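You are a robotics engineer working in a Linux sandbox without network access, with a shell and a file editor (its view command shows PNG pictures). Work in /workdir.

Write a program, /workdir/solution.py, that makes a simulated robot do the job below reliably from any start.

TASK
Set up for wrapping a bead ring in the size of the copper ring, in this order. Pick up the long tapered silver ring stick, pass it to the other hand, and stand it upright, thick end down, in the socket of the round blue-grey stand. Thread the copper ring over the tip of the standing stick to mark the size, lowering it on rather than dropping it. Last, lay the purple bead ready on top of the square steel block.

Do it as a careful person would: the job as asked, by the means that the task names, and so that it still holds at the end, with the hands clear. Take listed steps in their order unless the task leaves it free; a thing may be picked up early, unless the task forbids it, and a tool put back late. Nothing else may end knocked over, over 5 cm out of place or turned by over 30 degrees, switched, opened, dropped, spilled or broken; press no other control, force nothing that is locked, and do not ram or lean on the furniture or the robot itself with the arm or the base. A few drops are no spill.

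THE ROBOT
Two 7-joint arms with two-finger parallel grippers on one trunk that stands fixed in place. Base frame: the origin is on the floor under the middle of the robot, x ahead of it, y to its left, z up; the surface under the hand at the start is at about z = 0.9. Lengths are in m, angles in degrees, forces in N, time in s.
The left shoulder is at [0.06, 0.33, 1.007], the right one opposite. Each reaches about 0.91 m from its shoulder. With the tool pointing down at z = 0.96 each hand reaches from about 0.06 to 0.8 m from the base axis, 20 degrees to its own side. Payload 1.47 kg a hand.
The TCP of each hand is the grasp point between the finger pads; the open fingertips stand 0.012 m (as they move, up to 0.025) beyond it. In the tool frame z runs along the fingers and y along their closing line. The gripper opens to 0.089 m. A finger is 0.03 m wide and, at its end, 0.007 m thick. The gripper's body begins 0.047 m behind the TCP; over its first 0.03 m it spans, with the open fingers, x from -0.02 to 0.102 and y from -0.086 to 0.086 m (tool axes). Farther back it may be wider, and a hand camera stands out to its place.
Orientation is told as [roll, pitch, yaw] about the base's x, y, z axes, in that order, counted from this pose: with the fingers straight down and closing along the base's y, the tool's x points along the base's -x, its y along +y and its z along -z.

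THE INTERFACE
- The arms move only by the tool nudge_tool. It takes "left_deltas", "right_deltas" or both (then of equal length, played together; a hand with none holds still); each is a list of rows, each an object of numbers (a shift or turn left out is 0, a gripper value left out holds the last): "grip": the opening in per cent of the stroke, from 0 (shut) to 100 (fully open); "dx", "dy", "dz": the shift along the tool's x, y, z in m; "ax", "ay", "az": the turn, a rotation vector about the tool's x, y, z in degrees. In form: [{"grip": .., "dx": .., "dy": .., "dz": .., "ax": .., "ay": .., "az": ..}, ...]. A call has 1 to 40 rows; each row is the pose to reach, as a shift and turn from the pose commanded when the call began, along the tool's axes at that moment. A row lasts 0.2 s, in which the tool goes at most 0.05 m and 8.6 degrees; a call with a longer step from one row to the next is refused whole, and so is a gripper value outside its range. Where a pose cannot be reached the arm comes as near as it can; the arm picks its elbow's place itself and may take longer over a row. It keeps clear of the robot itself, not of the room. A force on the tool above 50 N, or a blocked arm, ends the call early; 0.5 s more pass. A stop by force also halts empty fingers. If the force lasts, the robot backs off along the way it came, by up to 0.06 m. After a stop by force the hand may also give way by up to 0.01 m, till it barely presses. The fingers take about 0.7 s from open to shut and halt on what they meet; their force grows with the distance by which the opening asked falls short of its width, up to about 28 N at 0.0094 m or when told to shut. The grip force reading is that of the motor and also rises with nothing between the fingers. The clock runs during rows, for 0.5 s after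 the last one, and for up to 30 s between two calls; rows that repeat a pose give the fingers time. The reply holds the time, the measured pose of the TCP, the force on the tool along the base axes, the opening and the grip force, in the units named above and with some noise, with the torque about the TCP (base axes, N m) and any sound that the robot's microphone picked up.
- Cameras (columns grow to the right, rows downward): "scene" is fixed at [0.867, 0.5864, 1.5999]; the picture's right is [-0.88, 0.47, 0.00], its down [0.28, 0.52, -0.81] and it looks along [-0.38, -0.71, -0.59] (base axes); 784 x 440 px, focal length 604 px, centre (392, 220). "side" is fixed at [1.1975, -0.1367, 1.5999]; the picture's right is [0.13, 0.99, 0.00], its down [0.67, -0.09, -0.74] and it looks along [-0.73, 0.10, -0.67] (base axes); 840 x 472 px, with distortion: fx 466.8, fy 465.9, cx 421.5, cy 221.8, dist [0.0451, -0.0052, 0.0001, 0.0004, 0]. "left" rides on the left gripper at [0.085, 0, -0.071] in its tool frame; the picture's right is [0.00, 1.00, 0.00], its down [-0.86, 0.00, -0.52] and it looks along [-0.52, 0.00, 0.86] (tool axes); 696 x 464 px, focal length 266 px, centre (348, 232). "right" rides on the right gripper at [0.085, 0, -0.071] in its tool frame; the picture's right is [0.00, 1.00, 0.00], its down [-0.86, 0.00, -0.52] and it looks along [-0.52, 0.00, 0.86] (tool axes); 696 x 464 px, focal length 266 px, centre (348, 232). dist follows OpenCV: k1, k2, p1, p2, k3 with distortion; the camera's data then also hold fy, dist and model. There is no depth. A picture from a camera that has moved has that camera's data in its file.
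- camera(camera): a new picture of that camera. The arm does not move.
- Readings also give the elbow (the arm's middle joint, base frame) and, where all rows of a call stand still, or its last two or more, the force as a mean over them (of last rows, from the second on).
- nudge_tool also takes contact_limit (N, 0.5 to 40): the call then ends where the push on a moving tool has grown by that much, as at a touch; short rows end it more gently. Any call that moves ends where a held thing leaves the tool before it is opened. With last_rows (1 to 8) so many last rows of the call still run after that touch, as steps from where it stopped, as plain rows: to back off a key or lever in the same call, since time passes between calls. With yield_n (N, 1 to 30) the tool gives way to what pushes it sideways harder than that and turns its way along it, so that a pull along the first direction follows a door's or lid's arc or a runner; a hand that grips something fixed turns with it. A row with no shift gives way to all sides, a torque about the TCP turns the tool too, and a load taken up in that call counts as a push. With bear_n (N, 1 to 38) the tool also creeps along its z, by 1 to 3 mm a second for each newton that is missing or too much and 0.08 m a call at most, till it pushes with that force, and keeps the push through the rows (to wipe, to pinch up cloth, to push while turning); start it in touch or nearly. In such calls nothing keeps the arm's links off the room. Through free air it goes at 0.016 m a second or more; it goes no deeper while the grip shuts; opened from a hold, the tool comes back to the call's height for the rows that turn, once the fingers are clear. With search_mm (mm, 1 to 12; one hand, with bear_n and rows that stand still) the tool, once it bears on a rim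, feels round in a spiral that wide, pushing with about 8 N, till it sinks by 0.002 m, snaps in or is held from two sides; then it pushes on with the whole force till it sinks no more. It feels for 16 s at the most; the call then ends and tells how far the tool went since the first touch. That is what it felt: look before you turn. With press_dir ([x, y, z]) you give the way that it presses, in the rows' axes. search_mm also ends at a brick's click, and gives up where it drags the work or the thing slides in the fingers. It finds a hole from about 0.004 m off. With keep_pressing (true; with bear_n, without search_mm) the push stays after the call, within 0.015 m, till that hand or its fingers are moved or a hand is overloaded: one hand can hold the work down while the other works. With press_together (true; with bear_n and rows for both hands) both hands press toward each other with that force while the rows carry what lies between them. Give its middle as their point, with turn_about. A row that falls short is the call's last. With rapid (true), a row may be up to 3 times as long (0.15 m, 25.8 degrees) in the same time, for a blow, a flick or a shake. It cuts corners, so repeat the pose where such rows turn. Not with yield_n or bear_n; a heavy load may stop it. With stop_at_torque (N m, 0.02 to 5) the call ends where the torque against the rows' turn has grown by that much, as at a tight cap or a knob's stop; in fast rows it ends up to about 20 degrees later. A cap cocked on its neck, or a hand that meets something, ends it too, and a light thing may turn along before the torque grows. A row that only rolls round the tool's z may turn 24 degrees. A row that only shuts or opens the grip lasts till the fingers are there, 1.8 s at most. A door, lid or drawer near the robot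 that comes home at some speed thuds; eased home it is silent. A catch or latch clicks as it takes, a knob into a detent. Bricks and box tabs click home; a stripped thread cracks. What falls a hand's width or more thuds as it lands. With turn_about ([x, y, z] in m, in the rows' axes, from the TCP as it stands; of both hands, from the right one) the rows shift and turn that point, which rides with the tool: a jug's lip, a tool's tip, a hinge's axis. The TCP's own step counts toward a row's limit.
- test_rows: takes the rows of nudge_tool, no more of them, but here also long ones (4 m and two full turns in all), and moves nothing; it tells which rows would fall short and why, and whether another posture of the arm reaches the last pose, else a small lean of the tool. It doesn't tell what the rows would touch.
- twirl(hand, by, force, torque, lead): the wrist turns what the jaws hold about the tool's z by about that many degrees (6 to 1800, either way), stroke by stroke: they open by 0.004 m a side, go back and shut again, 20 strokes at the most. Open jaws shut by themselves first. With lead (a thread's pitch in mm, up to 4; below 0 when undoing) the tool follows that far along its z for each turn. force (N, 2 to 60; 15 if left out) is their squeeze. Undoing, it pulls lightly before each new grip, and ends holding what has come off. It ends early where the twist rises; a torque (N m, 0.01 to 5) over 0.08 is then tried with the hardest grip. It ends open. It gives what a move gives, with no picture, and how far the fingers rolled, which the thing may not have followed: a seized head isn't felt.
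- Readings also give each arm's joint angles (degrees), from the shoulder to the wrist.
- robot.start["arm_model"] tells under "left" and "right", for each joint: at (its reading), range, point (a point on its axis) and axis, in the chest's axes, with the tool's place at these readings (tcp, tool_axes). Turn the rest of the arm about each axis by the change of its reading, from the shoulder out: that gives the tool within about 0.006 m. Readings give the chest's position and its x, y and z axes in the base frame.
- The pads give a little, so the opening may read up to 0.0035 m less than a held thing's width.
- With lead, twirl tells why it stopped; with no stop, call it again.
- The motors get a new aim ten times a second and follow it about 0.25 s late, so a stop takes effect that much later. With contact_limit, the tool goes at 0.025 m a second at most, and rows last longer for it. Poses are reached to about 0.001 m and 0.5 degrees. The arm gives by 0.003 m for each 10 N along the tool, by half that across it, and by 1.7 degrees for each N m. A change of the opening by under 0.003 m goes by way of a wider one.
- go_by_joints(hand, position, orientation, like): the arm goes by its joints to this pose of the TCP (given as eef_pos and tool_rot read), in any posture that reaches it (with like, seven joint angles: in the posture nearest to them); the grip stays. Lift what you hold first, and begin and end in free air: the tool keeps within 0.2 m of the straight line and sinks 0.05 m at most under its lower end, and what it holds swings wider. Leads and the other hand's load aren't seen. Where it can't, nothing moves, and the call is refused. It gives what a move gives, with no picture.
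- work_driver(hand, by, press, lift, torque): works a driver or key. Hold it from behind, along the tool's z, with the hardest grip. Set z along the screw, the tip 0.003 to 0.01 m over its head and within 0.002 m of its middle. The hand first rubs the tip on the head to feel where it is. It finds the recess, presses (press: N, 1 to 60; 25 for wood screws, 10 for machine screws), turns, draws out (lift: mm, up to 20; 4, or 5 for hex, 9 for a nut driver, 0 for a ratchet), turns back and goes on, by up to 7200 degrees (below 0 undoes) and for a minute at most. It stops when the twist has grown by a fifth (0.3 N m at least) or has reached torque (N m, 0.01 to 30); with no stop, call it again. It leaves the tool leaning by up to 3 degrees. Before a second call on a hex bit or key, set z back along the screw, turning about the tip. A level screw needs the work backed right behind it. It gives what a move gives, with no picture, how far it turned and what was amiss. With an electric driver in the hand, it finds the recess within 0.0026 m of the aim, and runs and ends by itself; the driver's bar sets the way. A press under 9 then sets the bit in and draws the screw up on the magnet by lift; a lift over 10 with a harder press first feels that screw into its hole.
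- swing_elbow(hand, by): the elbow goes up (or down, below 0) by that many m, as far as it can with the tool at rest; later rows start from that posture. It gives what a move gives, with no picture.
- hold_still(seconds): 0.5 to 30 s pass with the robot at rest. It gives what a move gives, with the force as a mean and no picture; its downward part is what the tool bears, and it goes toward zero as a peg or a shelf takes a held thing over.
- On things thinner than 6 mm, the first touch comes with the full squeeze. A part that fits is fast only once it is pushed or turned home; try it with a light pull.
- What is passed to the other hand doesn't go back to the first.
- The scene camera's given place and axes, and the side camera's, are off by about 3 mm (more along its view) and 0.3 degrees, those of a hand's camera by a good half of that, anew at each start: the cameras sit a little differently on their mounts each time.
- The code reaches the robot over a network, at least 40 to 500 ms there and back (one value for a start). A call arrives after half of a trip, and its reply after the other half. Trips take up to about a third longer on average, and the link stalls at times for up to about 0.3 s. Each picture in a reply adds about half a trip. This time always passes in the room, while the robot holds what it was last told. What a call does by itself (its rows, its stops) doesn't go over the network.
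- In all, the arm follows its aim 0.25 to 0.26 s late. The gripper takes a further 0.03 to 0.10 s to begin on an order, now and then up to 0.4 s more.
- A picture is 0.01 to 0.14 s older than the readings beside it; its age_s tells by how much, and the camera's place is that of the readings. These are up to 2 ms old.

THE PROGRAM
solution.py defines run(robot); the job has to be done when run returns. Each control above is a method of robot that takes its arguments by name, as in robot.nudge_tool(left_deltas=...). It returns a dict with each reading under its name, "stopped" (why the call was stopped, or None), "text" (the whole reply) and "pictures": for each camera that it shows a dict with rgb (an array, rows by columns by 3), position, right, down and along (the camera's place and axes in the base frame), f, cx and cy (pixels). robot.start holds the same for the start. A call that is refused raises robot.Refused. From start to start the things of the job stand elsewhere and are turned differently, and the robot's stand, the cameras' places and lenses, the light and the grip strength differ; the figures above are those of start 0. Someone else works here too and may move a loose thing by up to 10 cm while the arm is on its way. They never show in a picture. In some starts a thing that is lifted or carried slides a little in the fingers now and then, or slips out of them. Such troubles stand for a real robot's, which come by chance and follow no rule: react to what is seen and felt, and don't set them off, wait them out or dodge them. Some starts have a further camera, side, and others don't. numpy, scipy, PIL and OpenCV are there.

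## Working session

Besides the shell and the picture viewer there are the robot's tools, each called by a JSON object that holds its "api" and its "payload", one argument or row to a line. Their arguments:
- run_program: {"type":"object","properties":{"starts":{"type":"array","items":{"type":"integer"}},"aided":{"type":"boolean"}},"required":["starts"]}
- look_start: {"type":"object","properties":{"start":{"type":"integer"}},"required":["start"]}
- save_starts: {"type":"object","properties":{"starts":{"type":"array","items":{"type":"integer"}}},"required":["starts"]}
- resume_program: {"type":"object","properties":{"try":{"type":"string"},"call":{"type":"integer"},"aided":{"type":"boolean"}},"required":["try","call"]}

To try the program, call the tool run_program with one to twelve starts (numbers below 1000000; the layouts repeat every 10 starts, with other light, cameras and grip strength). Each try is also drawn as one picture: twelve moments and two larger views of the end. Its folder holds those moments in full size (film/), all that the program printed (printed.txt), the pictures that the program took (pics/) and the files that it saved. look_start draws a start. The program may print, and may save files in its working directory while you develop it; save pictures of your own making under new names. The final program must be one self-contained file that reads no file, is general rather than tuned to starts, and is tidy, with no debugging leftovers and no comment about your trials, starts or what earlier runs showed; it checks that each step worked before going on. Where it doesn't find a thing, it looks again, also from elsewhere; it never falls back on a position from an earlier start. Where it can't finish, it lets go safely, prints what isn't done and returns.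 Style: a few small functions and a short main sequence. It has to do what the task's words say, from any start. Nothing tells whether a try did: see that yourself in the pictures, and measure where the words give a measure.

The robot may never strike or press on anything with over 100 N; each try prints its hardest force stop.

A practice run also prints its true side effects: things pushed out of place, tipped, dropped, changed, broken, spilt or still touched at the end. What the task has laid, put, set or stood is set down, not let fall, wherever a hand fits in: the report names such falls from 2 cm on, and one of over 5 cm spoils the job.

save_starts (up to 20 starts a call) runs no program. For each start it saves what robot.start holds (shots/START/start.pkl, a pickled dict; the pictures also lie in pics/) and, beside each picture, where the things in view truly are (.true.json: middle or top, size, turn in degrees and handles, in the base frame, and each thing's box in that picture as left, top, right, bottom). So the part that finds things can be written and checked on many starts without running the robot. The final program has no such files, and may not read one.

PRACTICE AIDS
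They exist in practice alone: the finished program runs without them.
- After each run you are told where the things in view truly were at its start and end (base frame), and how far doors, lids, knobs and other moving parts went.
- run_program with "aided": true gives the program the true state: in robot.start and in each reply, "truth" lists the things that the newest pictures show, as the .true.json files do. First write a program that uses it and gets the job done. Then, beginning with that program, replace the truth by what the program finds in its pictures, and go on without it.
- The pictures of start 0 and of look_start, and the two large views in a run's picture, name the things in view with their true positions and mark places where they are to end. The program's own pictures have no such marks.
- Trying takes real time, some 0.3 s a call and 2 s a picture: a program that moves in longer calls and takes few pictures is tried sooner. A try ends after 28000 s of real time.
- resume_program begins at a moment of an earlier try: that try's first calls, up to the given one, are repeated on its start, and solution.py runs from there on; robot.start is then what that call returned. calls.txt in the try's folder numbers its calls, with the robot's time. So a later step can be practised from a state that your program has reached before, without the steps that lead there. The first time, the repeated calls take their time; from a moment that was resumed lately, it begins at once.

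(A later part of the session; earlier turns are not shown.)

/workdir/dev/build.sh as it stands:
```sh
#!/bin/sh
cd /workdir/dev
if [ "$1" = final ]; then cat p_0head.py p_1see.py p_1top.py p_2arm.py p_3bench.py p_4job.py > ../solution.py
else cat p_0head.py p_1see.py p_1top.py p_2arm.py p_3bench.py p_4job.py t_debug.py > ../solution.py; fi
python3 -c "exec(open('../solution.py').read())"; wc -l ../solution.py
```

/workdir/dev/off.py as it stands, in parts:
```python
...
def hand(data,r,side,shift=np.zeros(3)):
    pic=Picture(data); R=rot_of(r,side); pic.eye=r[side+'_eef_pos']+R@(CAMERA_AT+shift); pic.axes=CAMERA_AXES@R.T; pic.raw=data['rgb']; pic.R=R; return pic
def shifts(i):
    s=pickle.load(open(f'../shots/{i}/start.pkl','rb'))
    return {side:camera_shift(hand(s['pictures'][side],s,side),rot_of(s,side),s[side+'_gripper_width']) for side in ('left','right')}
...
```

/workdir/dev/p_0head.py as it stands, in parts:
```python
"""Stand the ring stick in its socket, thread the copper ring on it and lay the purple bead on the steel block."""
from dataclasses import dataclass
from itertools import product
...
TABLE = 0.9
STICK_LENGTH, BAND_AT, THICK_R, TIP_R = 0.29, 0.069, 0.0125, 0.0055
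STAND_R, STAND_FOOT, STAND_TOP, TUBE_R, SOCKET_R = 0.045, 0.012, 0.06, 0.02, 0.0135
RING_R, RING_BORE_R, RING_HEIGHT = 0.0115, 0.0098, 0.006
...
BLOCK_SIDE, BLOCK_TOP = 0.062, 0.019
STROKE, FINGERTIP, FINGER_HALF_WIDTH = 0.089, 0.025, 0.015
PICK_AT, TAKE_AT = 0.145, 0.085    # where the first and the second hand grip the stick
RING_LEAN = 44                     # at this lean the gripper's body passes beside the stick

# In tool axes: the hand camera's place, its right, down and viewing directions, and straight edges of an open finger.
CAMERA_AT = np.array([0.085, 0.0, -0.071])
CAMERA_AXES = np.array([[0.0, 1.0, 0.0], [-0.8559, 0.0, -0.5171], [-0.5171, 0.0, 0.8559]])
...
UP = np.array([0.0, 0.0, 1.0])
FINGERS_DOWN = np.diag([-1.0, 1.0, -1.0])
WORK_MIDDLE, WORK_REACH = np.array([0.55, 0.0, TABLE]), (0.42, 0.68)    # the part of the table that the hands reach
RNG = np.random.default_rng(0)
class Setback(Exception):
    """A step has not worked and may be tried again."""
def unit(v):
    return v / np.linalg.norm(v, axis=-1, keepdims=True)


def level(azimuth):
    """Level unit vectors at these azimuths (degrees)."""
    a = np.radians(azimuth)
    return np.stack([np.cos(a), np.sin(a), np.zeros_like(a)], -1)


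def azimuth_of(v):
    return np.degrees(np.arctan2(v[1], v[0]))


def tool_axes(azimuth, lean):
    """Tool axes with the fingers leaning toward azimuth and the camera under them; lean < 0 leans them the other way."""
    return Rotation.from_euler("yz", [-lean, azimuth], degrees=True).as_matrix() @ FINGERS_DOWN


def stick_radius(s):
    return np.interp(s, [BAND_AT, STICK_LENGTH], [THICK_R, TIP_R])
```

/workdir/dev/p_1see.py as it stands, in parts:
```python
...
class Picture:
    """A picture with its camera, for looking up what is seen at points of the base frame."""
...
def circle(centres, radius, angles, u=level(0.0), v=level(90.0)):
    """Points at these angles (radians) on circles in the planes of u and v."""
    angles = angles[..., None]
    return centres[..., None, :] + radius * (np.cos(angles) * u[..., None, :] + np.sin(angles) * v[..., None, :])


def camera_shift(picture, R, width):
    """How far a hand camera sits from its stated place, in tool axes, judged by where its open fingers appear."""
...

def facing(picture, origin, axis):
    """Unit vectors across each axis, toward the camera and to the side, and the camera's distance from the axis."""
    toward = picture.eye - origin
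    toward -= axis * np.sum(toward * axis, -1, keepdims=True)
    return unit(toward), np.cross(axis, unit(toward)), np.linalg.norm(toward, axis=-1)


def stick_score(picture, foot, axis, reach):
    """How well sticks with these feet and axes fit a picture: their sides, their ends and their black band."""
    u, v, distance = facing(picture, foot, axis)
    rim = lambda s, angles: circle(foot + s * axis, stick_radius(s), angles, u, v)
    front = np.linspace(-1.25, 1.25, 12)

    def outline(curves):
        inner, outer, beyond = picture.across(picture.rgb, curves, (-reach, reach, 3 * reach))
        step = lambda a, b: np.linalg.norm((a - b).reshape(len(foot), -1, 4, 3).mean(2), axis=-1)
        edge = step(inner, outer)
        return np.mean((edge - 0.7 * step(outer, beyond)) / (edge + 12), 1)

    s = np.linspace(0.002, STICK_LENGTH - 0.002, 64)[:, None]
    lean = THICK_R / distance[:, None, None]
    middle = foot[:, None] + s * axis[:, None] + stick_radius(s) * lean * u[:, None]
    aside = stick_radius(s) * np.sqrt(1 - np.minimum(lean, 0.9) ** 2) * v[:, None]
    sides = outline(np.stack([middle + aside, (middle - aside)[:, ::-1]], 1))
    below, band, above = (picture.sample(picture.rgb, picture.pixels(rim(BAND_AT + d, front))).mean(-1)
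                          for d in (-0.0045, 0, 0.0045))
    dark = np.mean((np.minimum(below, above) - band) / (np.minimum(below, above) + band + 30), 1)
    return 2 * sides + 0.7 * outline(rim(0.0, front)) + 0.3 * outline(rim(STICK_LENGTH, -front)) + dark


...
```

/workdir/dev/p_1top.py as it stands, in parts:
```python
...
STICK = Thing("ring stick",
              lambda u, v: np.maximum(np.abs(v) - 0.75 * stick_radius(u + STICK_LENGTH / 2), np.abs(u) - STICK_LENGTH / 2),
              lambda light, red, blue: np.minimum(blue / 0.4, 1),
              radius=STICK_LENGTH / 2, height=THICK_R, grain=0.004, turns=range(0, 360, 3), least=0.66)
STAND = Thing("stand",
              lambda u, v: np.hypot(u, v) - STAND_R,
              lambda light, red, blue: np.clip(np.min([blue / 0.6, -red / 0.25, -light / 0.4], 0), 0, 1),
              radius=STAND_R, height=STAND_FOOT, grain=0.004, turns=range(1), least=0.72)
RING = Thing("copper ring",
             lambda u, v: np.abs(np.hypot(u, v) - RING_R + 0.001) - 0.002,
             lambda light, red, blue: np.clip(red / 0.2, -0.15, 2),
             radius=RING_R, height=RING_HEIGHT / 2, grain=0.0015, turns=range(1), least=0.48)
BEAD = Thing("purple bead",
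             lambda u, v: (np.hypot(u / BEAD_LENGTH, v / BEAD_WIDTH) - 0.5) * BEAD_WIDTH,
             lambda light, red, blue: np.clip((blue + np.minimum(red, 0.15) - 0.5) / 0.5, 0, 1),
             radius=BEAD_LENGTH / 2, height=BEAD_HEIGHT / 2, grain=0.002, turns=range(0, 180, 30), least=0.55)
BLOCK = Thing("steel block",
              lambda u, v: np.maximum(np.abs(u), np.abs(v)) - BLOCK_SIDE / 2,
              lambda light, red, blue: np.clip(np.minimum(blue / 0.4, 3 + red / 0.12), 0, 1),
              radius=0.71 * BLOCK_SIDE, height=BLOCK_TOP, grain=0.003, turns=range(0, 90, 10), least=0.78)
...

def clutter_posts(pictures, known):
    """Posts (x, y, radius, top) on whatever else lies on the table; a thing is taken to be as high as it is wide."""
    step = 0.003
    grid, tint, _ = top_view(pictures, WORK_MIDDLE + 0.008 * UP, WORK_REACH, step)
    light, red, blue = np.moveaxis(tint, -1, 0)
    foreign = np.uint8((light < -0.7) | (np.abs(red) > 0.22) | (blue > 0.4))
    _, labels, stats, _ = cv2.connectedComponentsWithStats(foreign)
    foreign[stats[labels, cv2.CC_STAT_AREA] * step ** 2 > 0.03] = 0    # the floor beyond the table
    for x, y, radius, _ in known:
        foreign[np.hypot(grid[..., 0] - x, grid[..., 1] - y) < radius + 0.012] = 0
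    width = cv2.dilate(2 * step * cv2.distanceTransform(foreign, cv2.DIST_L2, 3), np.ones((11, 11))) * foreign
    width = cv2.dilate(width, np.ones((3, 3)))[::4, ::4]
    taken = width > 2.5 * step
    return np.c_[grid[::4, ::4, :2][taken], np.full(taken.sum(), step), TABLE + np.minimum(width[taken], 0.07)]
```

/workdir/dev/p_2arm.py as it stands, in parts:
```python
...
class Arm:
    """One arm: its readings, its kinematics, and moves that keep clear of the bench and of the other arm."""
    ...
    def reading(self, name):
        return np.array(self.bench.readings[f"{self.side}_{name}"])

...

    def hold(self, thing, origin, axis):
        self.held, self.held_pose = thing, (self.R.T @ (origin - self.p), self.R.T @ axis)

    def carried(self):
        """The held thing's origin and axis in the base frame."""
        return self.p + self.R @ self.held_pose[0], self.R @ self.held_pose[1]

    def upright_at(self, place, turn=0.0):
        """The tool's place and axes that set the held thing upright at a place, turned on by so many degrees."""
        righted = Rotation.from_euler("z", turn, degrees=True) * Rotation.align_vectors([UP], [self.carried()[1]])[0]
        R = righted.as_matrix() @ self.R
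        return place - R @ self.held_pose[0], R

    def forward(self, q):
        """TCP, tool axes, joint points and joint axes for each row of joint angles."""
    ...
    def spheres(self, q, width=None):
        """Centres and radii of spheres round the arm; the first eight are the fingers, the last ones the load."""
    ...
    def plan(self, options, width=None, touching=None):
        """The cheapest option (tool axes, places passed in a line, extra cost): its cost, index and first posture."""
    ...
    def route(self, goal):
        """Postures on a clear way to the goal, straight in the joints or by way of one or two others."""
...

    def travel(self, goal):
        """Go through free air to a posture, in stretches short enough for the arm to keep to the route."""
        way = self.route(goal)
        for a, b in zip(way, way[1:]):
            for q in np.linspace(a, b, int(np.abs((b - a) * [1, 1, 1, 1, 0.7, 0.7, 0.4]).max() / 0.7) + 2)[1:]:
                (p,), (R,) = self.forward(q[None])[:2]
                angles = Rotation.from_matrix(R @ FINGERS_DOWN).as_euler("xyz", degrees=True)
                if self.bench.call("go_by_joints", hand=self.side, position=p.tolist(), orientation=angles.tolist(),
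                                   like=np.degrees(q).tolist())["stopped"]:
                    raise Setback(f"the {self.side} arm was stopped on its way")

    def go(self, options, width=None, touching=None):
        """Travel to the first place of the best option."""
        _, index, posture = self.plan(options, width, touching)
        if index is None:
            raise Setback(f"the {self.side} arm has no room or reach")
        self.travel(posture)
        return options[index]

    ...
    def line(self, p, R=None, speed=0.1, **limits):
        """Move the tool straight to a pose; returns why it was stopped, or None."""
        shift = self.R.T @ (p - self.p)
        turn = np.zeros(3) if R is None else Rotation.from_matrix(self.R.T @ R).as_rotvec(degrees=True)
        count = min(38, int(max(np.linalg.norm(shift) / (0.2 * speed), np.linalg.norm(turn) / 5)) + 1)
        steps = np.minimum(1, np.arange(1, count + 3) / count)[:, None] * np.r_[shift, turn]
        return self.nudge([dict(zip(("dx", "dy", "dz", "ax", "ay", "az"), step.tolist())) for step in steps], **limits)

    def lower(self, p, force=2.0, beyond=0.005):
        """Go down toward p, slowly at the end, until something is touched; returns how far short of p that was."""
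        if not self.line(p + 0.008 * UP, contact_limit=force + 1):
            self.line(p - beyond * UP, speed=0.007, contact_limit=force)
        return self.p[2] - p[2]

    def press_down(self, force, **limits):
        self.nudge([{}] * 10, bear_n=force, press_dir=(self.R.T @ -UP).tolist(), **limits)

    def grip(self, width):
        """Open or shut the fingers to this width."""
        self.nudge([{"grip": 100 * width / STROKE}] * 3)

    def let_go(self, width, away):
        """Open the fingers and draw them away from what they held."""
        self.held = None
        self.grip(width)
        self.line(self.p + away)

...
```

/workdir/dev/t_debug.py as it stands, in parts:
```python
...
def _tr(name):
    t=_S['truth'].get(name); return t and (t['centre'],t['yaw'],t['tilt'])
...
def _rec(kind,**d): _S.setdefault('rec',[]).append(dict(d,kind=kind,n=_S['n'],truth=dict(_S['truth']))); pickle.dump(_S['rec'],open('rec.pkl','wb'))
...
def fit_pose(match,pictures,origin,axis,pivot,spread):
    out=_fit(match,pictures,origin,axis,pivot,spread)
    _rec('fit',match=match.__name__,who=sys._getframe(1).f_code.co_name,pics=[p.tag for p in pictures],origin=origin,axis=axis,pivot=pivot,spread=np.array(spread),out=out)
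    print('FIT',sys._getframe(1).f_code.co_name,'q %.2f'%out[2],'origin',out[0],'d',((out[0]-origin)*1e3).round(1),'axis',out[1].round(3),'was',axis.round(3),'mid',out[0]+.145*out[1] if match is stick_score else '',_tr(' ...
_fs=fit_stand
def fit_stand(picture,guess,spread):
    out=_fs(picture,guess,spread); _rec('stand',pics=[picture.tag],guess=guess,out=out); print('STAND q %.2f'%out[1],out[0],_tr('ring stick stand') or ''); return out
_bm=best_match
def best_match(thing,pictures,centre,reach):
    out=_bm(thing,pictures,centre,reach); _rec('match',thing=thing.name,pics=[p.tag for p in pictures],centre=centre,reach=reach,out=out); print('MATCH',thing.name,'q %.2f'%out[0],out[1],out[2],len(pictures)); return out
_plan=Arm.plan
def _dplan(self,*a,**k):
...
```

View /workdir/dev/a.png

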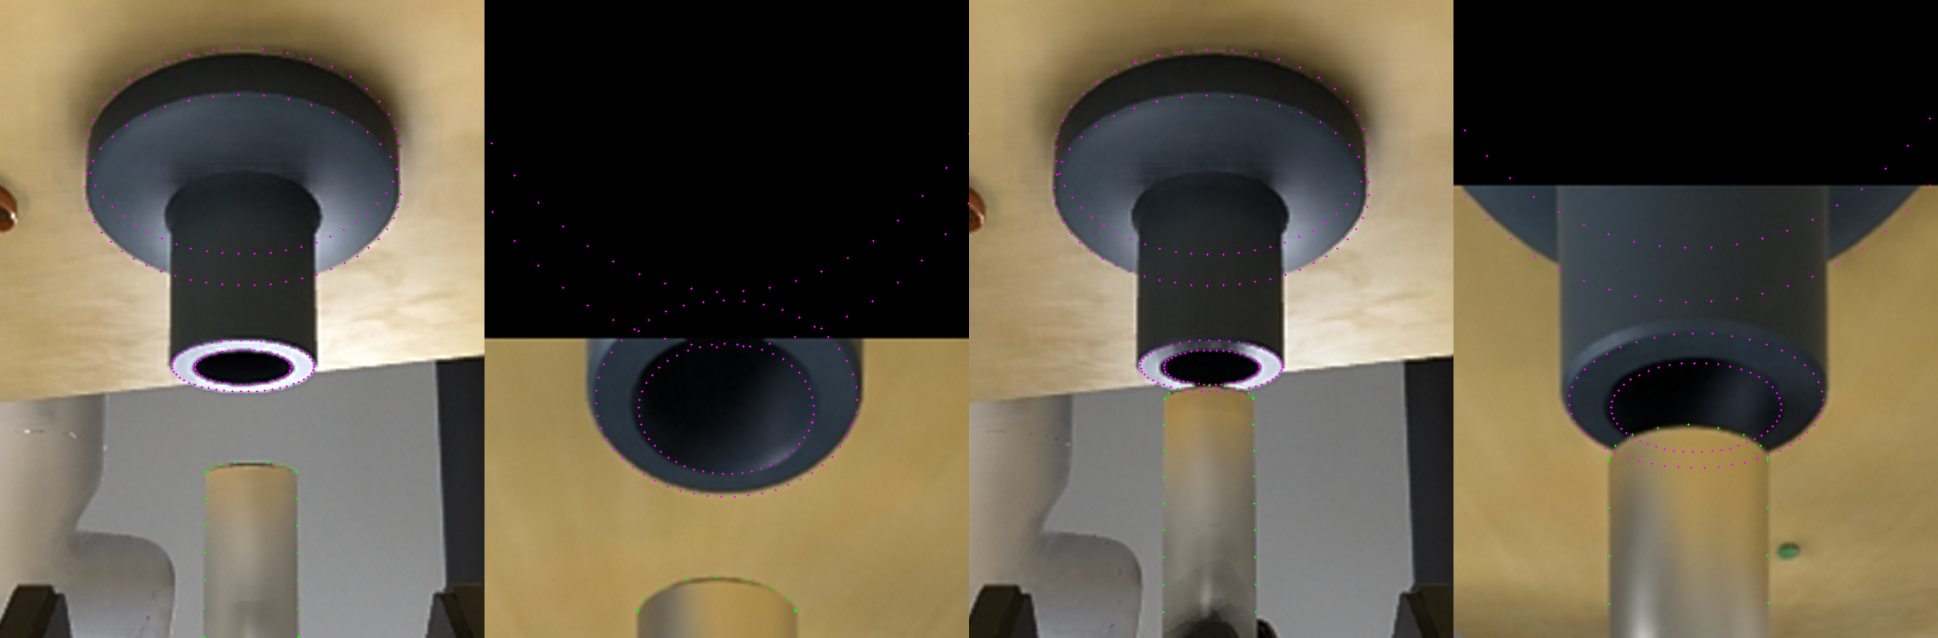

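```bash
cd /workdir/dev; python3 - <<'E'
s=open('p_1see.py').read()
a=s.index('def fit_stand'); b=s.index('def facing')
s=s[:a]+s[b:]
a=s.index('def stick_score')
s=s[:a]+'''def stand_score(picture, foot, axis, reach):
    """How much darker a picture is inside the outlines of stands at these places: their foot, tube and socket."""
    u, v, distance = facing(picture, foot, axis)
    half, chamfer = np.linspace(-1.35, 1.35, 24), 0.0018
    arcs = [circle(foot + height * axis, radius, half + turn, u, v) for height, radius, turn in (
        (chamfer, STAND_R, 0), (STAND_FOOT - chamfer, STAND_R, np.pi), (STAND_TOP, SOCKET_R, 0), (STAND_TOP, SOCKET_R, np.pi))]
    edges = circle(foot, TUBE_R, np.arccos(TUBE_R / np.maximum(distance, TUBE_R))[:, None] * [1, -1], u, v)
    rise = np.linspace(0.5, 0.95, 24)[:, None] * STAND_TOP * UP
    curves = np.stack(arcs + [edges[:, :1] + rise, edges[:, 1:] + rise[::-1]], 1)
    inside, outside = picture.across(np.sqrt(picture.rgb[..., 1]), curves, (-reach, reach))
    return np.mean(np.tanh((outside - inside) / 2), (1, 2))


'''+s[a:]
open('p_1see.py','w').write(s)

s=open('p_1top.py').read()
a=s.index('def clutter_posts')
s=s[:a]+'''def lying_stick(place, turn):
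    """The foot and axis of a stick that lies on its taper with its middle over a place."""
    slope = (THICK_R - TIP_R) / (STICK_LENGTH - BAND_AT)
    return place - STICK_LENGTH / 2 * level(turn) + (THICK_R + slope * BAND_AT) * UP, unit(level(turn) - slope * UP)


def slide_to_band(pictures, place, turn):
    """A lying stick's place, shifted along it until its band and its ends fit the pictures."""
    places = place + np.linspace(-0.1, 0.1, 201)[:, None] * level(turn)
    feet, axis = lying_stick(places, turn)
    return places[np.argmax(sum(stick_score(picture, feet, np.tile(axis, (len(feet), 1)), 1.5) for picture in pictures))]


'''+s[a:]
open('p_1top.py','w').write(s)

s=open('p_2arm.py').read()
a=s.index('    def travel(self'); b=s.index('    def go(self')
s=s[:a]+'''    def stride(self, a, b, halvings=2):
        """Go from one posture to another nearby; where that is refused, in shorter strides or in a straight line."""
        (p,), (R,) = self.forward(b[None])[:2]
        angles = Rotation.from_matrix(R @ FINGERS_DOWN).as_euler("xyz", degrees=True)
        try:
            stopped = self.bench.call("go_by_joints", hand=self.side, position=p.tolist(), orientation=angles.tolist(),
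                                      like=np.degrees(b).tolist())["stopped"]
        except self.bench.robot.Refused:
            if halvings:
                self.stride(a, (a + b) / 2, halvings - 1)
                return self.stride((a + b) / 2, b, halvings - 1)
            stopped = self.line(p, R)
        if stopped:
            raise Setback(f"the {self.side} arm was stopped on its way")

    def travel(self, goal):
        """Go through free air to a posture, in strides short enough for the arm to keep to the route."""
        way = self.route(goal)
        for a, b in zip(way, way[1:]):
            postures = np.linspace(a, b, int(np.abs((b - a) * [1, 1, 1, 1, 0.7, 0.7, 0.4]).max() / 0.7) + 2)
            for pair in zip(postures, postures[1:]):
                self.stride(*pair)

'''+s[b:]
a=s.index('    def let_go(self')
s=s[:a]+'''    def let_go(self, width=0.06):
        """Open the fingers and draw them back."""
        self.held = None
        self.grip(width)
        self.line(self.p - 0.07 * self.R[:, 2])

    def carrying(self, places):
        """Options that take the held thing, upright and turned any way, through these places."""
        ways = [[self.upright_at(place, turn) for place in places] for turn in range(0, 360, 15)]
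        return [(way[0][1], [p for p, _ in way], 0) for way in ways]

    def park(self):
        """Go out of the way, to the arm's own side."""
        aside = np.array([0.2, 0.62 * self.outward, TABLE + 0.35])
        if self.held:
            self.go([option for x, y in product((0.35, 0.5), (0.3, 0.5))
                     for option in self.carrying([np.array([x, y * self.outward, TABLE + 0.1])])])
        elif np.linalg.norm(self.p - aside) > 0.01:
            self.go([(tool_axes(azimuth, 0), [aside], 0) for azimuth in range(0, 360, 30)])

    def look(self):
        return self.bench.look(self.side)


def views(point, distance, azimuths=range(0, 360, 30), slants=(0, 15)):
    """Options from which a hand camera looks at a point, toward one of the azimuths, slanted from straight down."""
    options = []
    for azimuth, slant in product(azimuths, slants):
        eye = point - distance * (level(azimuth) * np.sin(np.radians(slant)) - UP * np.cos(np.radians(slant)))
        options += [(R, [eye - R @ CAMERA_AT], 0) for R in (tool_axes(azimuth, slant - 20), tool_axes(azimuth + 180, -slant - 20))]
    return options


'''
open('p_2arm.py','w').write(s)
E
cat > p_3bench.py <<'E'
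# ---------------------------------------------------------------- the bench

OPENING = {STICK: 0.05, RING: 0.04, BEAD: 0.032}
HELD_WIDTH = {STICK: (0.01, 0.027), RING: (0.0195, 0.025), BEAD: (0.004, 0.017)}


class Bench:
    """The robot, and what it knows of the things before it."""

    def __init__(self, robot):
        self.robot, self.readings = robot, dict(robot.start)
        self.arms = [Arm(self, "left"), Arm(self, "right")]
        self.places = {}        # thing: (middle of its underside, turn)
        self.posts = {}         # thing, or None for all others: rows of x, y, radius, top
        self.receiver = None    # the arm to which the stick was passed
        self.stood = False      # whether the stick has been stood in the socket
        for arm in self.arms:
            arm.camera_shift = camera_shift(self.picture(arm.side), arm.R, arm.width)

    def call(self, name, **arguments):
        """Work a control, and notice if a thing has left the fingers."""
        reply = getattr(self.robot, name)(**arguments)
        self.readings.update(reply)
        for arm in self.arms:
            if arm.held and arm.width < HELD_WIDTH[arm.held][0]:
                lost = arm.held
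                arm.let_go()
                raise Setback(f"the {lost.name} slipped out of the fingers")
        return reply

    def picture(self, camera):
        """A camera's newest picture; a hand camera is placed by its arm's reading."""
        data = self.readings["pictures"][camera]
        for arm in self.arms:
            if arm.side == camera:
                right, down, along = CAMERA_AXES @ arm.R.T
                data = dict(data, position=arm.p + arm.R @ (CAMERA_AT + arm.camera_shift), right=right, down=down, along=along)
        centres, radii = zip(*(arm.spheres(arm.q[None]) for arm in self.arms))
        return Picture(data, (np.hstack(centres)[0], np.hstack(radii)))

    def look(self, camera):
        self.call("camera", camera=camera)
        return self.picture(camera)

    def watch(self, options):
        """A picture from one of these poses, by the empty hand that gets there more easily."""
        arm = min((arm for arm in self.arms if not arm.held), key=lambda arm: arm.plan(options)[0])
        arm.go(options)
        return arm.look()

    def holder(self, thing):
        return next((arm for arm in self.arms if arm.held is thing), None)

    def note(self, thing, place, turn=0.0):
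        """Remember where a thing is, and keep the arms clear of it."""
        self.places[thing] = place, turn
        posts = lambda *tiers: np.array([[*place[:2], radius, place[2] + top] for radius, top in tiers])
        if thing is STICK:
            s = np.linspace(0, STICK_LENGTH, 25)
            points = place + (s[:, None] - STICK_LENGTH / 2) * level(turn)
            self.posts[STICK] = np.c_[points[:, :2], stick_radius(s), TABLE + 2 * stick_radius(s)]
        elif thing is STAND:
            self.posts[STAND] = posts((STAND_R, STAND_FOOT), (TUBE_R, STAND_TOP))
            if self.stood:
                self.posts[STICK] = posts((THICK_R, SEAT_HEIGHT), (RING_BORE_R, TIP_HEIGHT))
        else:
            self.posts[thing] = posts((thing.radius, BLOCK_TOP if thing is BLOCK else 2 * thing.height))

    def forget(self, thing):
        self.places.pop(thing, None)
        self.posts.pop(thing, None)

    def spot(self, thing, pictures, centre=WORK_MIDDLE, reach=WORK_REACH):
        """Look for a thing in these pictures, and note its place if they show it."""
        quality, place, turn = best_match(thing, pictures, centre, reach)
        if quality >= thing.least:
            self.note(thing, slide_to_band(pictures, place, turn) if thing is STICK else place, turn)
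        return quality >= thing.least

    def overview(self, scatter):
        """Pictures of the whole table, from the fixed cameras and from above, the latter up to scatter off their usual places."""
        self.park()
        pictures = [self.look(camera) for camera in self.robot.start["pictures"] if camera not in ("left", "right")]
        for x, y in product((0.68, 0.33), (0.26, -0.26)):
            point = np.array([x, y * (1 + 4 * scatter), TABLE]) + scatter * level(RNG.uniform(0, 360))
            with suppress(Setback):
                pictures.append(self.watch(views(point, 0.38, (0, 90, 270) if x > 0.5 or scatter else (0,), (0, 10))))
        return pictures

    def survey(self, things):
        """Find these things anew, and the clutter round them; while one is missing, look again from other places."""
        for scatter in (0, 0.05, 0.1):
            pictures = self.overview(scatter)
            things = [thing for thing in things if not self.spot(thing, pictures)]
            if not scatter:
                self.posts.pop(None, None)
                self.posts[None] = clutter_posts(pictures, [post for posts in self.posts.values() for post in posts])
            if not things:
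                return
        for thing in things:
            self.forget(thing)

    def where(self, thing):
        if thing not in self.places:
            raise Setback(f"the {thing.name} is nowhere to be seen")
        return self.places[thing]

    def look_again(self, thing, arm):
        """Look for a thing where it was, first from where the hand is, then from above; returns how far it has moved."""
        before = self.where(thing)[0]
        if not self.spot(thing, [arm.look()], before, 0.12):
            arm.go(views(before, 0.3))
            if not self.spot(thing, [arm.look()], before, 0.15):
                raise Setback(f"the {thing.name} is no longer where it was")
        return np.linalg.norm(self.where(thing)[0] - before)

    def park(self):
        for arm in sorted(self.arms, key=lambda arm: bool(arm.held)):
            arm.park()


E
cat > p_4job.py <<'E'
# ---------------------------------------------------------------- picking up and putting down

def grasps(thing, place, turn, at=PICK_AT):
    """Options for gripping a thing that lies at a place, with the lowest corner of the fingertips on the surface."""
    if thing is STICK:
        place = place + (at - STICK_LENGTH / 2) * level(turn)
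        ways = [(turn, -lean, lean / 40) for lean in range(15, 45, 5)] + [(turn, 0, 2), (turn, 15, 4)]
    elif thing is RING:
        ways = [(azimuth, RING_LEAN, 0) for azimuth in range(0, 360, 10)]
    else:
        ways = [(turn + by, 0, (0, 6, 3, 6)[by // 45 % 4]) for by in range(0, 360, 45)]
    options = []
    for azimuth, lean, cost in ways:
        R = tool_axes(azimuth, lean)
        p = place - R @ [FINGER_HALF_WIDTH * np.sign(lean), 0, FINGERTIP]
        options.append((R, [p + HOVER * UP, p], cost))
    return options


def grasp_cost(arm, thing, place, turn=0.0, touching=None):
    return arm.plan(grasps(thing, place, turn), OPENING[thing], touching or thing)[0]


def hover(arm, thing, options):
    """Go to the start of an option for the thing's place until a look confirms that place; returns the option."""
    for _ in range(4):
        R = arm.go(options(*arm.bench.where(thing)), touching=thing)[0]
        moved = arm.bench.look_again(thing, arm)
        R, places, _ = max(options(*arm.bench.where(thing)), key=lambda option: np.trace(option[0].T @ R))
        if moved < 0.02 and np.linalg.norm(places[0] - arm.p) < 0.025 and np.trace(R.T @ arm.R) > 2.8:
            arm.line(places[0], R)
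            return places
    raise Setback(f"the {thing.name} does not stay in one place")


def shut_on(arm, thing):
    arm.grip(0)
    if not HELD_WIDTH[thing][0] < arm.width < HELD_WIDTH[thing][1]:
        arm.let_go()
        raise Setback(f"the fingers missed the {thing.name}")


def pick(bench, thing, later_cost):
    """Pick a thing up with the arm for which this and what follows cost least; returns that arm."""
    bench.park()
    arm = min(bench.arms, key=lambda arm: grasp_cost(arm, thing, *bench.where(thing)) + later_cost(arm))
    arm.grip(OPENING[thing])
    at = BALANCE_AT if arm is bench.receiver else PICK_AT
    above, down = hover(arm, thing, lambda place, turn: grasps(thing, place, turn, at))
    if arm.lower(down) > 0.004:
        arm.line(above)
        raise Setback(f"the fingers met something over the {thing.name}")
    arm.line(arm.p + 0.0007 * UP)
    shut_on(arm, thing)
    place, turn = bench.where(thing)
    arm.hold(thing, *(lying_stick(place, turn) if thing is STICK else (place + thing.height * UP, UP)), centred=True)
    bench.forget(thing)
    arm.line(arm.p + HOVER * UP)
    return arm


def put_down(arm):
    """Lay what an arm holds on a free part of the table."""
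    origin, axis = arm.held_pose
    if arm.held is STICK:
        lean = np.degrees(np.arctan2(axis[2], -axis[0]))
        options = [(tool_axes(azimuth, lean), [np.array([x, y, TABLE + FINGERTIP + height]) for height in (0.08, 0.015)], 0)
                   for x, y, azimuth in product((0.45, 0.6), (-0.3, 0, 0.3), range(0, 360, 45))]
    else:
        options = [option for x, y in product((0.45, 0.6), (-0.3, 0, 0.3))
                   for option in arm.carrying([np.array([x, y, TABLE + height]) for height in (0.06, 0.004)])]
    arm.lower(arm.go(options, touching=arm.held)[1][1], beyond=0.03)
    arm.let_go(OPENING[arm.held])


def measure_held(arm, pictures, shifts, tilt):
    """Find how a thing sits in the fingers; it may have slid along and across its axis and tilted between the pads."""
    origin, axis = arm.carried()
    closing = arm.R[:, 1]
    across = np.cross(closing, axis)
    spread = [shifts[0] * axis, shifts[1] * across, 0.0008 * closing, tilt * across, 0.01 * closing]
    match = stick_score if arm.held is STICK else ring_score
    origin, axis, quality = fit_pose(match, pictures, origin, axis, (arm.p - origin) @ axis, spread)
    if quality < 0.4:
        raise Setback(f"the {arm.held.name} cannot be made out in the fingers")
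    arm.hold(arm.held, origin, axis)


def measure_upright(match, pictures, origin, doubt):
    """The origin, axis and quality of an upright thing that is expected near a place."""
    spread = [0.0005 * UP, doubt * level(0), doubt * level(90), 0.002 * level(0), 0.002 * level(90)]
    return fit_pose(match, pictures, origin, UP, 0, spread)


def views_round(arm, point, distance, aparts, slants):
    """Options for looking at a point from so many degrees round from an arm's hand."""
    heading = azimuth_of(arm.R[:, 2])
    return views(point, distance, [heading + side * apart for side in (-1, 1) for apart in aparts], slants)


# ---------------------------------------------------------------- the three steps

def pass_stick(giver):
    """Hold the stick upright over the table and let the other hand take it lower down."""
    taker, height = giver.other, TABLE + 0.08
    taker.park()
    taker.grip(0.06)
    giver.go([option for x, y in product((0.42, 0.5, 0.58), (-0.12, 0, 0.12)) for option in giver.carrying([np.array([x, y, height])])
              if 35 < -giver.outward * azimuth_of(option[0][:, 2]) < 70])

    def takes():
        foot, axis = giver.carried()
        options = []
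        for apart, lean in product((80, 90, 100, 115, 130), (50, 55, 60)):
            azimuth = azimuth_of(giver.R[:, 2]) + giver.outward * apart
            R = tool_axes(azimuth, lean)
            p = foot + TAKE_AT * axis - 0.005 * R[:, 2]
            options.append((R, [p - 0.08 * level(azimuth), p], abs(apart - 90) / 20))
        return options

    R = taker.go(takes(), touching=STICK)[0]
    measure_held(giver, [taker.look(), giver.look()], (0.012, 0.003), 0.08)
    giver.line(*giver.upright_at(np.r_[giver.carried()[0][:2], height]))
    R, (before, at), _ = max(takes(), key=lambda option: np.trace(option[0].T @ R))
    taker.line(before, R)
    if taker.line(at, contact_limit=4):
        taker.line(before)
        raise Setback("the second hand bumped into the stick")
    shut_on(taker, STICK)
    taker.hold(STICK, *giver.carried(), centred=True)
    giver.bench.receiver = taker
    giver.let_go()


def insert_stick(arm):
    """Line the held stick up with the socket, lower it in and let go."""
    bench = arm.bench
    arm.other.park()
    stand = bench.where(STAND)[0]
    arm.go(arm.carrying([stand + height * UP for height in (STAND_TOP + 0.03, STAND_FOOT)]), touching=STAND)
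    arm.other.go(views_round(arm, stand + STAND_TOP * UP, 0.2, (70, 90, 110), (50, 60, 70)))
    for doubt in (1.0, 0.5):
        pictures = [arm.other.look(), arm.look()]
        place, _, quality = measure_upright(stand_score, pictures, stand, 0.003 * doubt)
        if quality < 0.25:
            raise Setback("the stand is no longer where it was")
        stand = np.r_[place[:2], TABLE]
        measure_held(arm, pictures, (0.008 * doubt, 0.002 * doubt), 0.05 * doubt)
        arm.line(*arm.upright_at(stand + (STAND_TOP + 0.008) * UP), contact_limit=4)
    rim, home = (arm.upright_at(stand + height * UP)[0] for height in (STAND_TOP, STAND_FOOT))
    if arm.lower(rim) > -0.003 or arm.lower(home, 3) > 0.004:
        arm.press_down(6, search_mm=6)
    if arm.p[2] - home[2] > 0.005:
        arm.line(rim + 0.03 * UP)
        raise Setback("the stick did not go into the socket")
    bench.stood = True
    bench.note(STAND, stand)
    arm.let_go()


def stand_stick(bench):
    def later_cost(arm):
        if bench.receiver:
            return 0 if arm is bench.receiver else 100
        return grasp_cost(arm.other, RING, bench.where(STAND)[0] + 0.1 * UP, touching=STAND)

    arm = bench.holder(STICK) or pick(bench, STICK, later_cost)
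    if arm is not bench.receiver:
        pass_stick(arm)
    insert_stick(bench.receiver)


def stick_stands(bench):
    if not bench.stood:
        return False
    foot = bench.where(STAND)[0] + STAND_FOOT * UP
    bench.stood = measure_upright(stick_score, [arm.look() for arm in bench.arms], foot, 0.0015)[2] > 0.4
    return bench.stood


def thread_ring(bench):
    stand = bench.where(STAND)[0]
    later_cost = lambda arm: sum(grasp_cost(arm, RING, stand + h * UP, touching=STICK) for h in (SEAT_HEIGHT, TIP_HEIGHT))
    arm = bench.holder(RING) or pick(bench, RING, later_cost)
    arm.other.park()
    arm.go(arm.carrying([stand + h * UP for h in (TIP_HEIGHT + 0.025, TIP_HEIGHT - 0.06, SEAT_HEIGHT)]), touching=STICK)
    pictures = [bench.watch(views_round(arm, stand + TIP_HEIGHT * UP, 0.17, (150, 165, 180), (50, 60))), arm.look()]
    foot, axis, quality = measure_upright(stick_score, pictures, stand + STAND_FOOT * UP, 0.0015)
    if quality < 0.3:
        raise Setback("the stick is no longer where it was")
    measure_held(arm, pictures, (0.0015, 0.002), 0.1)
    tip = foot + STICK_LENGTH * axis
    over, R = arm.upright_at(tip + RING.height * UP)
    home = over - (TIP_HEIGHT + RING.height - SEAT_HEIGHT) * UP
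    arm.line(over + 0.008 * UP, R)
    if arm.lower(over, beyond=0.008) > -0.006 or not -0.013 < arm.lower(home, beyond=0.015) < 0.012:
        arm.line(over + 0.025 * UP)
        raise Setback("the ring did not go down the stick")
    arm.let_go(0.05)


def ring_is_on(bench):
    seat = bench.where(STAND)[0] + SEAT_HEIGHT * UP
    picture = bench.watch(views(seat, 0.2, slants=(65, 80)))
    spread = [0.004 * UP, 0.001 * level(0), 0.001 * level(90), 0.02 * level(0), 0.02 * level(90)]
    return fit_pose(ring_score, [picture], seat, UP, 0, spread)[2] > 0.25


def lay_bead(bench):
    later_cost = lambda arm: grasp_cost(arm, BEAD, bench.where(BLOCK)[0] + BLOCK_TOP * UP, touching=BLOCK)
    arm = bench.holder(BEAD) or pick(bench, BEAD, later_cost)
    arm.other.park()
    above, down = hover(arm, BLOCK, lambda place, _: arm.carrying([place + (BLOCK_TOP + BEAD.height + h) * UP for h in (0.04, 0)]))
    if abs(arm.lower(down, beyond=0.008)) > 0.006:
        arm.line(above)
        raise Setback("the bead did not come down on the block")
    arm.let_go(0.03)


def bead_is_on(bench):
    top = bench.where(BLOCK)[0] + BLOCK_TOP * UP
    quality, place, _ = best_match(BEAD, [bench.watch(views(top, 0.18))], top, BLOCK_SIDE / 2)
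    return quality > BEAD.least and np.linalg.norm(place - top) < BLOCK_SIDE / 2 - BEAD.radius


# ---------------------------------------------------------------- the job

STEPS = (("pass the stick to the other hand and stand it in the socket", STICK, STAND, stand_stick, stick_stands),
         ("thread the copper ring on the stick", RING, STAND, thread_ring, ring_is_on),
         ("lay the purple bead on the block", BEAD, BLOCK, lay_bead, bead_is_on))


def carry_out(bench, thing, goal, step, is_done):
    """Try a step until a look shows it done; before each new try, find the thing and its goal anew."""
    setbacks = (Setback, bench.robot.Refused)
    for attempt in range(TRIES):
        try:
            if attempt:
                bench.survey([goal] if bench.holder(thing) else [goal, thing])
            step(bench)
        except setbacks as setback:
            print(f"Setback: {setback}.")
        with suppress(*setbacks):
            if not bench.holder(thing) and is_done(bench):
                return True
    return False


def clear_hands(bench):
    for arm in bench.arms:
        for _ in range(3):
            with suppress(Setback, bench.robot.Refused):
                if arm.held:
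                    put_down(arm)
                arm.park()


def run(robot):
    bench = Bench(robot)
    with suppress(Setback, robot.Refused):
        bench.survey([STICK, STAND, RING, BEAD, BLOCK])
    for done, (_, *step) in enumerate(STEPS):
        if not carry_out(bench, *step):
            print("Not done:", "; ".join(name for name, *_ in STEPS[done:]))
            break
    clear_hands(bench)
E
python3 - <<'E'
s=open('p_0head.py').read()
s=s.replace('from dataclasses','from contextlib import suppress\nfrom dataclasses')
a=s.index('PICK_AT, TAKE_AT'); b=s.index('# In tool axes')
s=s[:a]+'''TIP_HEIGHT = STAND_FOOT + STICK_LENGTH
SEAT_HEIGHT = STAND_FOOT + np.interp(RING_BORE_R, [TIP_R, THICK_R], [STICK_LENGTH, BAND_AT])    # where the ring comes to rest

PICK_AT, TAKE_AT, BALANCE_AT = 0.145, 0.085, 0.105    # grips on the stick: first hand, second hand, second hand from the table
RING_LEAN = 44                                        # at this lean the gripper's body passes beside the stick
HOVER, TRIES = 0.06, 5

'''+s[b:]
open('p_0head.py','w').write(s)
s=open('p_2arm.py').read()
s=s.replace('''    def hold(self, thing, origin, axis):
        self.held, self.held_pose = thing, (self.R.T @ (origin - self.p), self.R.T @ axis)
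''','''    def hold(self, thing, origin, axis, centred=False):
        """Note how a thing sits in the fingers; centred puts it midway between them."""
        keep = [1, 0 if centred else 1, 1]
        self.held, self.held_pose = thing, (self.R.T @ (origin - self.p) * keep, unit(self.R.T @ axis * keep))
''')
open('p_2arm.py','w').write(s)
s=open('t_debug.py').read()
a=s.index('_fs=fit_stand'); b=s.index('_bm=best_match')
s=s[:a]+s[b:]
s=s.replace("who=sys._getframe(1).f_code.co_name,","who=who,").replace("    _rec('fit'","    who=sys._getframe(1).f_code.co_name\n    if who.startswith('measure'): who=sys._getframe(2).f_code.co_name+'.'+who[8:]\n    _rec('fit'").replace("print('FIT',sys._getframe(1).f_code.co_name,","print('FIT',who,match.__name__,")
s=s.replace("_tr('ring stick' if match is stick_score else 'copper ring')","_tr({stick_score:'ring stick',ring_score:'copper ring',stand_score:'ring stick stand'}[match])")
s=s.replace("_plan=Arm.plan","_sl=slide_to_band\ndef slide_to_band(*a):\n    out=_sl(*a); print('SLIDE',out); return out\n_plan=Arm.plan")
open('t_debug.py','w').write(s)
E
./build.sh
```

```text
1038 ../solution.py
```

{"api": "run_program", "payload": {
  "starts": [10,11,13],
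  "aided": true
}}

```text
start 10: the program ran to its end; ended at 378 s after 158 calls; force stops 0; side effects: none; picture: runs/012_start10/film.png
truly, at the start (base frame, m): ring stick middle [0.737, -0.086, 0.91], turned 90.0 degrees; ring stick stand socket top [0.35, 0.08, 0.912], turned -90.0 degrees; copper ring middle [0.362, 0.162, 0.903], turned -112.0 degrees; amethyst bead middle [0.206, -0.213, 0.903], turned -151.0 degrees; steel bench block top [0.586, -0.002, 0.919], turned 5.0 degrees; ring stick stand middle [0.35, 0.08, 0.93], turned -90.0 degrees; jade bead middle [0.42, -0.17, 0.903], turned -90.0 degrees; steel bench block middle [0.586, -0.002, 0.909], turned 13.0 degrees
truly, at the end (base frame, m): ring stick middle [0.35, 0.081, 1.057], turned -85.0 degrees; ring stick stand socket top [0.35, 0.08, 0.912], turned -90.0 degrees; copper ring middle [0.35, 0.08, 1.068], turned -97.0 degrees; amethyst bead middle [0.587, -0.003, 0.922], turned -158.0 degrees; steel bench block top [0.586, -0.002, 0.919], turned 5.0 degrees
truly, parts that move: green ring box lid turns from 0 (shut) to 95 (open) degrees: -0 at the start, -0 to -0 on the way, -0 at the end; wire nippers handle turns from 20 (shut) to 0 (open) degrees: 20 at the start, 20 to 20 on the way, 20 at the end; chain-nose pliers handle turns from 34 (shut) to 0 (open) degrees: 34 at the start, 34 to 34 on the way, 34 at the end
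['63:the stick did not go into the socket', '69:the right arm has no room or reach']

start 11: the program ran to its end; ended at 422 s after 204 calls; force stops 0; side effects: none; picture: runs/012_start11/film.png
truly, at the start (base frame, m): ring stick middle [0.787, -0.236, 0.91], turned 90.0 degrees; ring stick stand socket top [0.4, -0.07, 0.912], turned -90.0 degrees; copper ring middle [0.454, 0.058, 0.903], turned 124.0 degrees; amethyst bead middle [0.417, -0.375, 0.903], turned -11.0 degrees; steel bench block top [0.711, -0.11, 0.919], turned -77.0 degrees; ring stick stand middle [0.4, -0.07, 0.93], turned -90.0 degrees; jade bead middle [0.47, -0.32, 0.903], turned -90.0 degrees
truly, at the end (base frame, m): ring stick middle [0.4, -0.07, 1.057], turned -79.0 degrees; ring stick stand socket top [0.4, -0.07, 0.912], turned -90.0 degrees; copper ring middle [0.4, -0.07, 1.066], turned 94.0 degrees; amethyst bead middle [0.417, -0.375, 0.903], turned -11.0 degrees; steel bench block top [0.711, -0.11, 0.919], turned -77.0 degrees
truly, parts that move: green ring box lid turns from 0 (shut) to 95 (open) degrees: -0 at the start, -0 to -0 on the way, -0 at the end; wire nippers handle turns from 20 (shut) to 0 (open) degrees: 20 at the start, 20 to 20 on the way, 20 at the end; chain-nose pliers handle turns from 34 (shut) to 0 (open) degrees: 34 at the start, 34 to 34 on the way, 34 at the end
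['108:the left arm has no room or reach', '130:the left arm has no room or reach', '153:the left arm has no room or reach', '176:the left arm has no room or reach', '199:the left arm has no room or reach']

start 13: the program ran to its end; ended at 558 s after 240 calls; force stops 0; side effects: none; picture: runs/012_start13/film.png
truly, at the start (base frame, m): ring stick middle [0.787, 0.264, 0.91], turned 90.0 degrees; ring stick stand socket top [0.4, 0.43, 0.912], turned -90.0 degrees; copper ring middle [0.477, 0.375, 0.903], turned 62.0 degrees; amethyst bead middle [0.439, 0.223, 0.903], turned 49.0 degrees; steel bench block top [0.612, 0.072, 0.919], turned -132.0 degrees; ring stick stand middle [0.4, 0.43, 0.93], turned -90.0 degrees; jade bead middle [0.47, 0.18, 0.903], turned -90.0 degrees; steel bench block middle [0.612, 0.072, 0.909], turned -124.0 degrees
truly, at the end (base frame, m): ring stick middle [0.401, 0.429, 1.057], turned -112.0 degrees; ring stick stand socket top [0.401, 0.429, 0.912], turned -90.0 degrees; copper ring middle [0.45, 0.3, 0.903], turned 64.0 degrees; amethyst bead middle [0.439, 0.223, 0.903], turned 49.0 degrees; steel bench block top [0.612, 0.072, 0.919], turned -132.0 degrees; ring stick stand middle [0.401, 0.429, 0.93], turned -90.0 degrees
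truly, parts that move: chain-nose pliers handle turns from 34 (shut) to 0 (open) degrees: 34 at the start, 34 to 34 on the way, 34 at the end; wire nippers handle turns from 20 (shut) to 0 (open) degrees: 20 at the start, 20 to 20 on the way, 20 at the end; green ring box lid turns from 0 (shut) to 95 (open) degrees: -0 at the start, -0 to -0 on the way, -0 at the end
['66:the stick did not go into the socket', '78:the left arm has no room or reach', '81:the left arm has no room or reach', '99:the stick did not go into the socket', '108:the left arm has no room or reach', '111:the left arm has no room or reach', '128:the stick did not go into the socket', '136:the left arm has no room or reach', '139:the left arm has no room or reach', '175:the right arm has no room or reach', '179:the right arm has no room or reach', '181:the right arm has no room or reach', '188:the right arm has no room or reach', '192:the right arm has no room or reach', '195:the right arm has no room or reach', '202:the right arm has no room or reach', '206:the right arm has no room or reach', '209:the right arm has no room or reach', '216:the right arm has no room or reach', '220:the right arm has no room or reach', '223:the right arm has no room or reach', '230:the right arm has no room or reach']
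```

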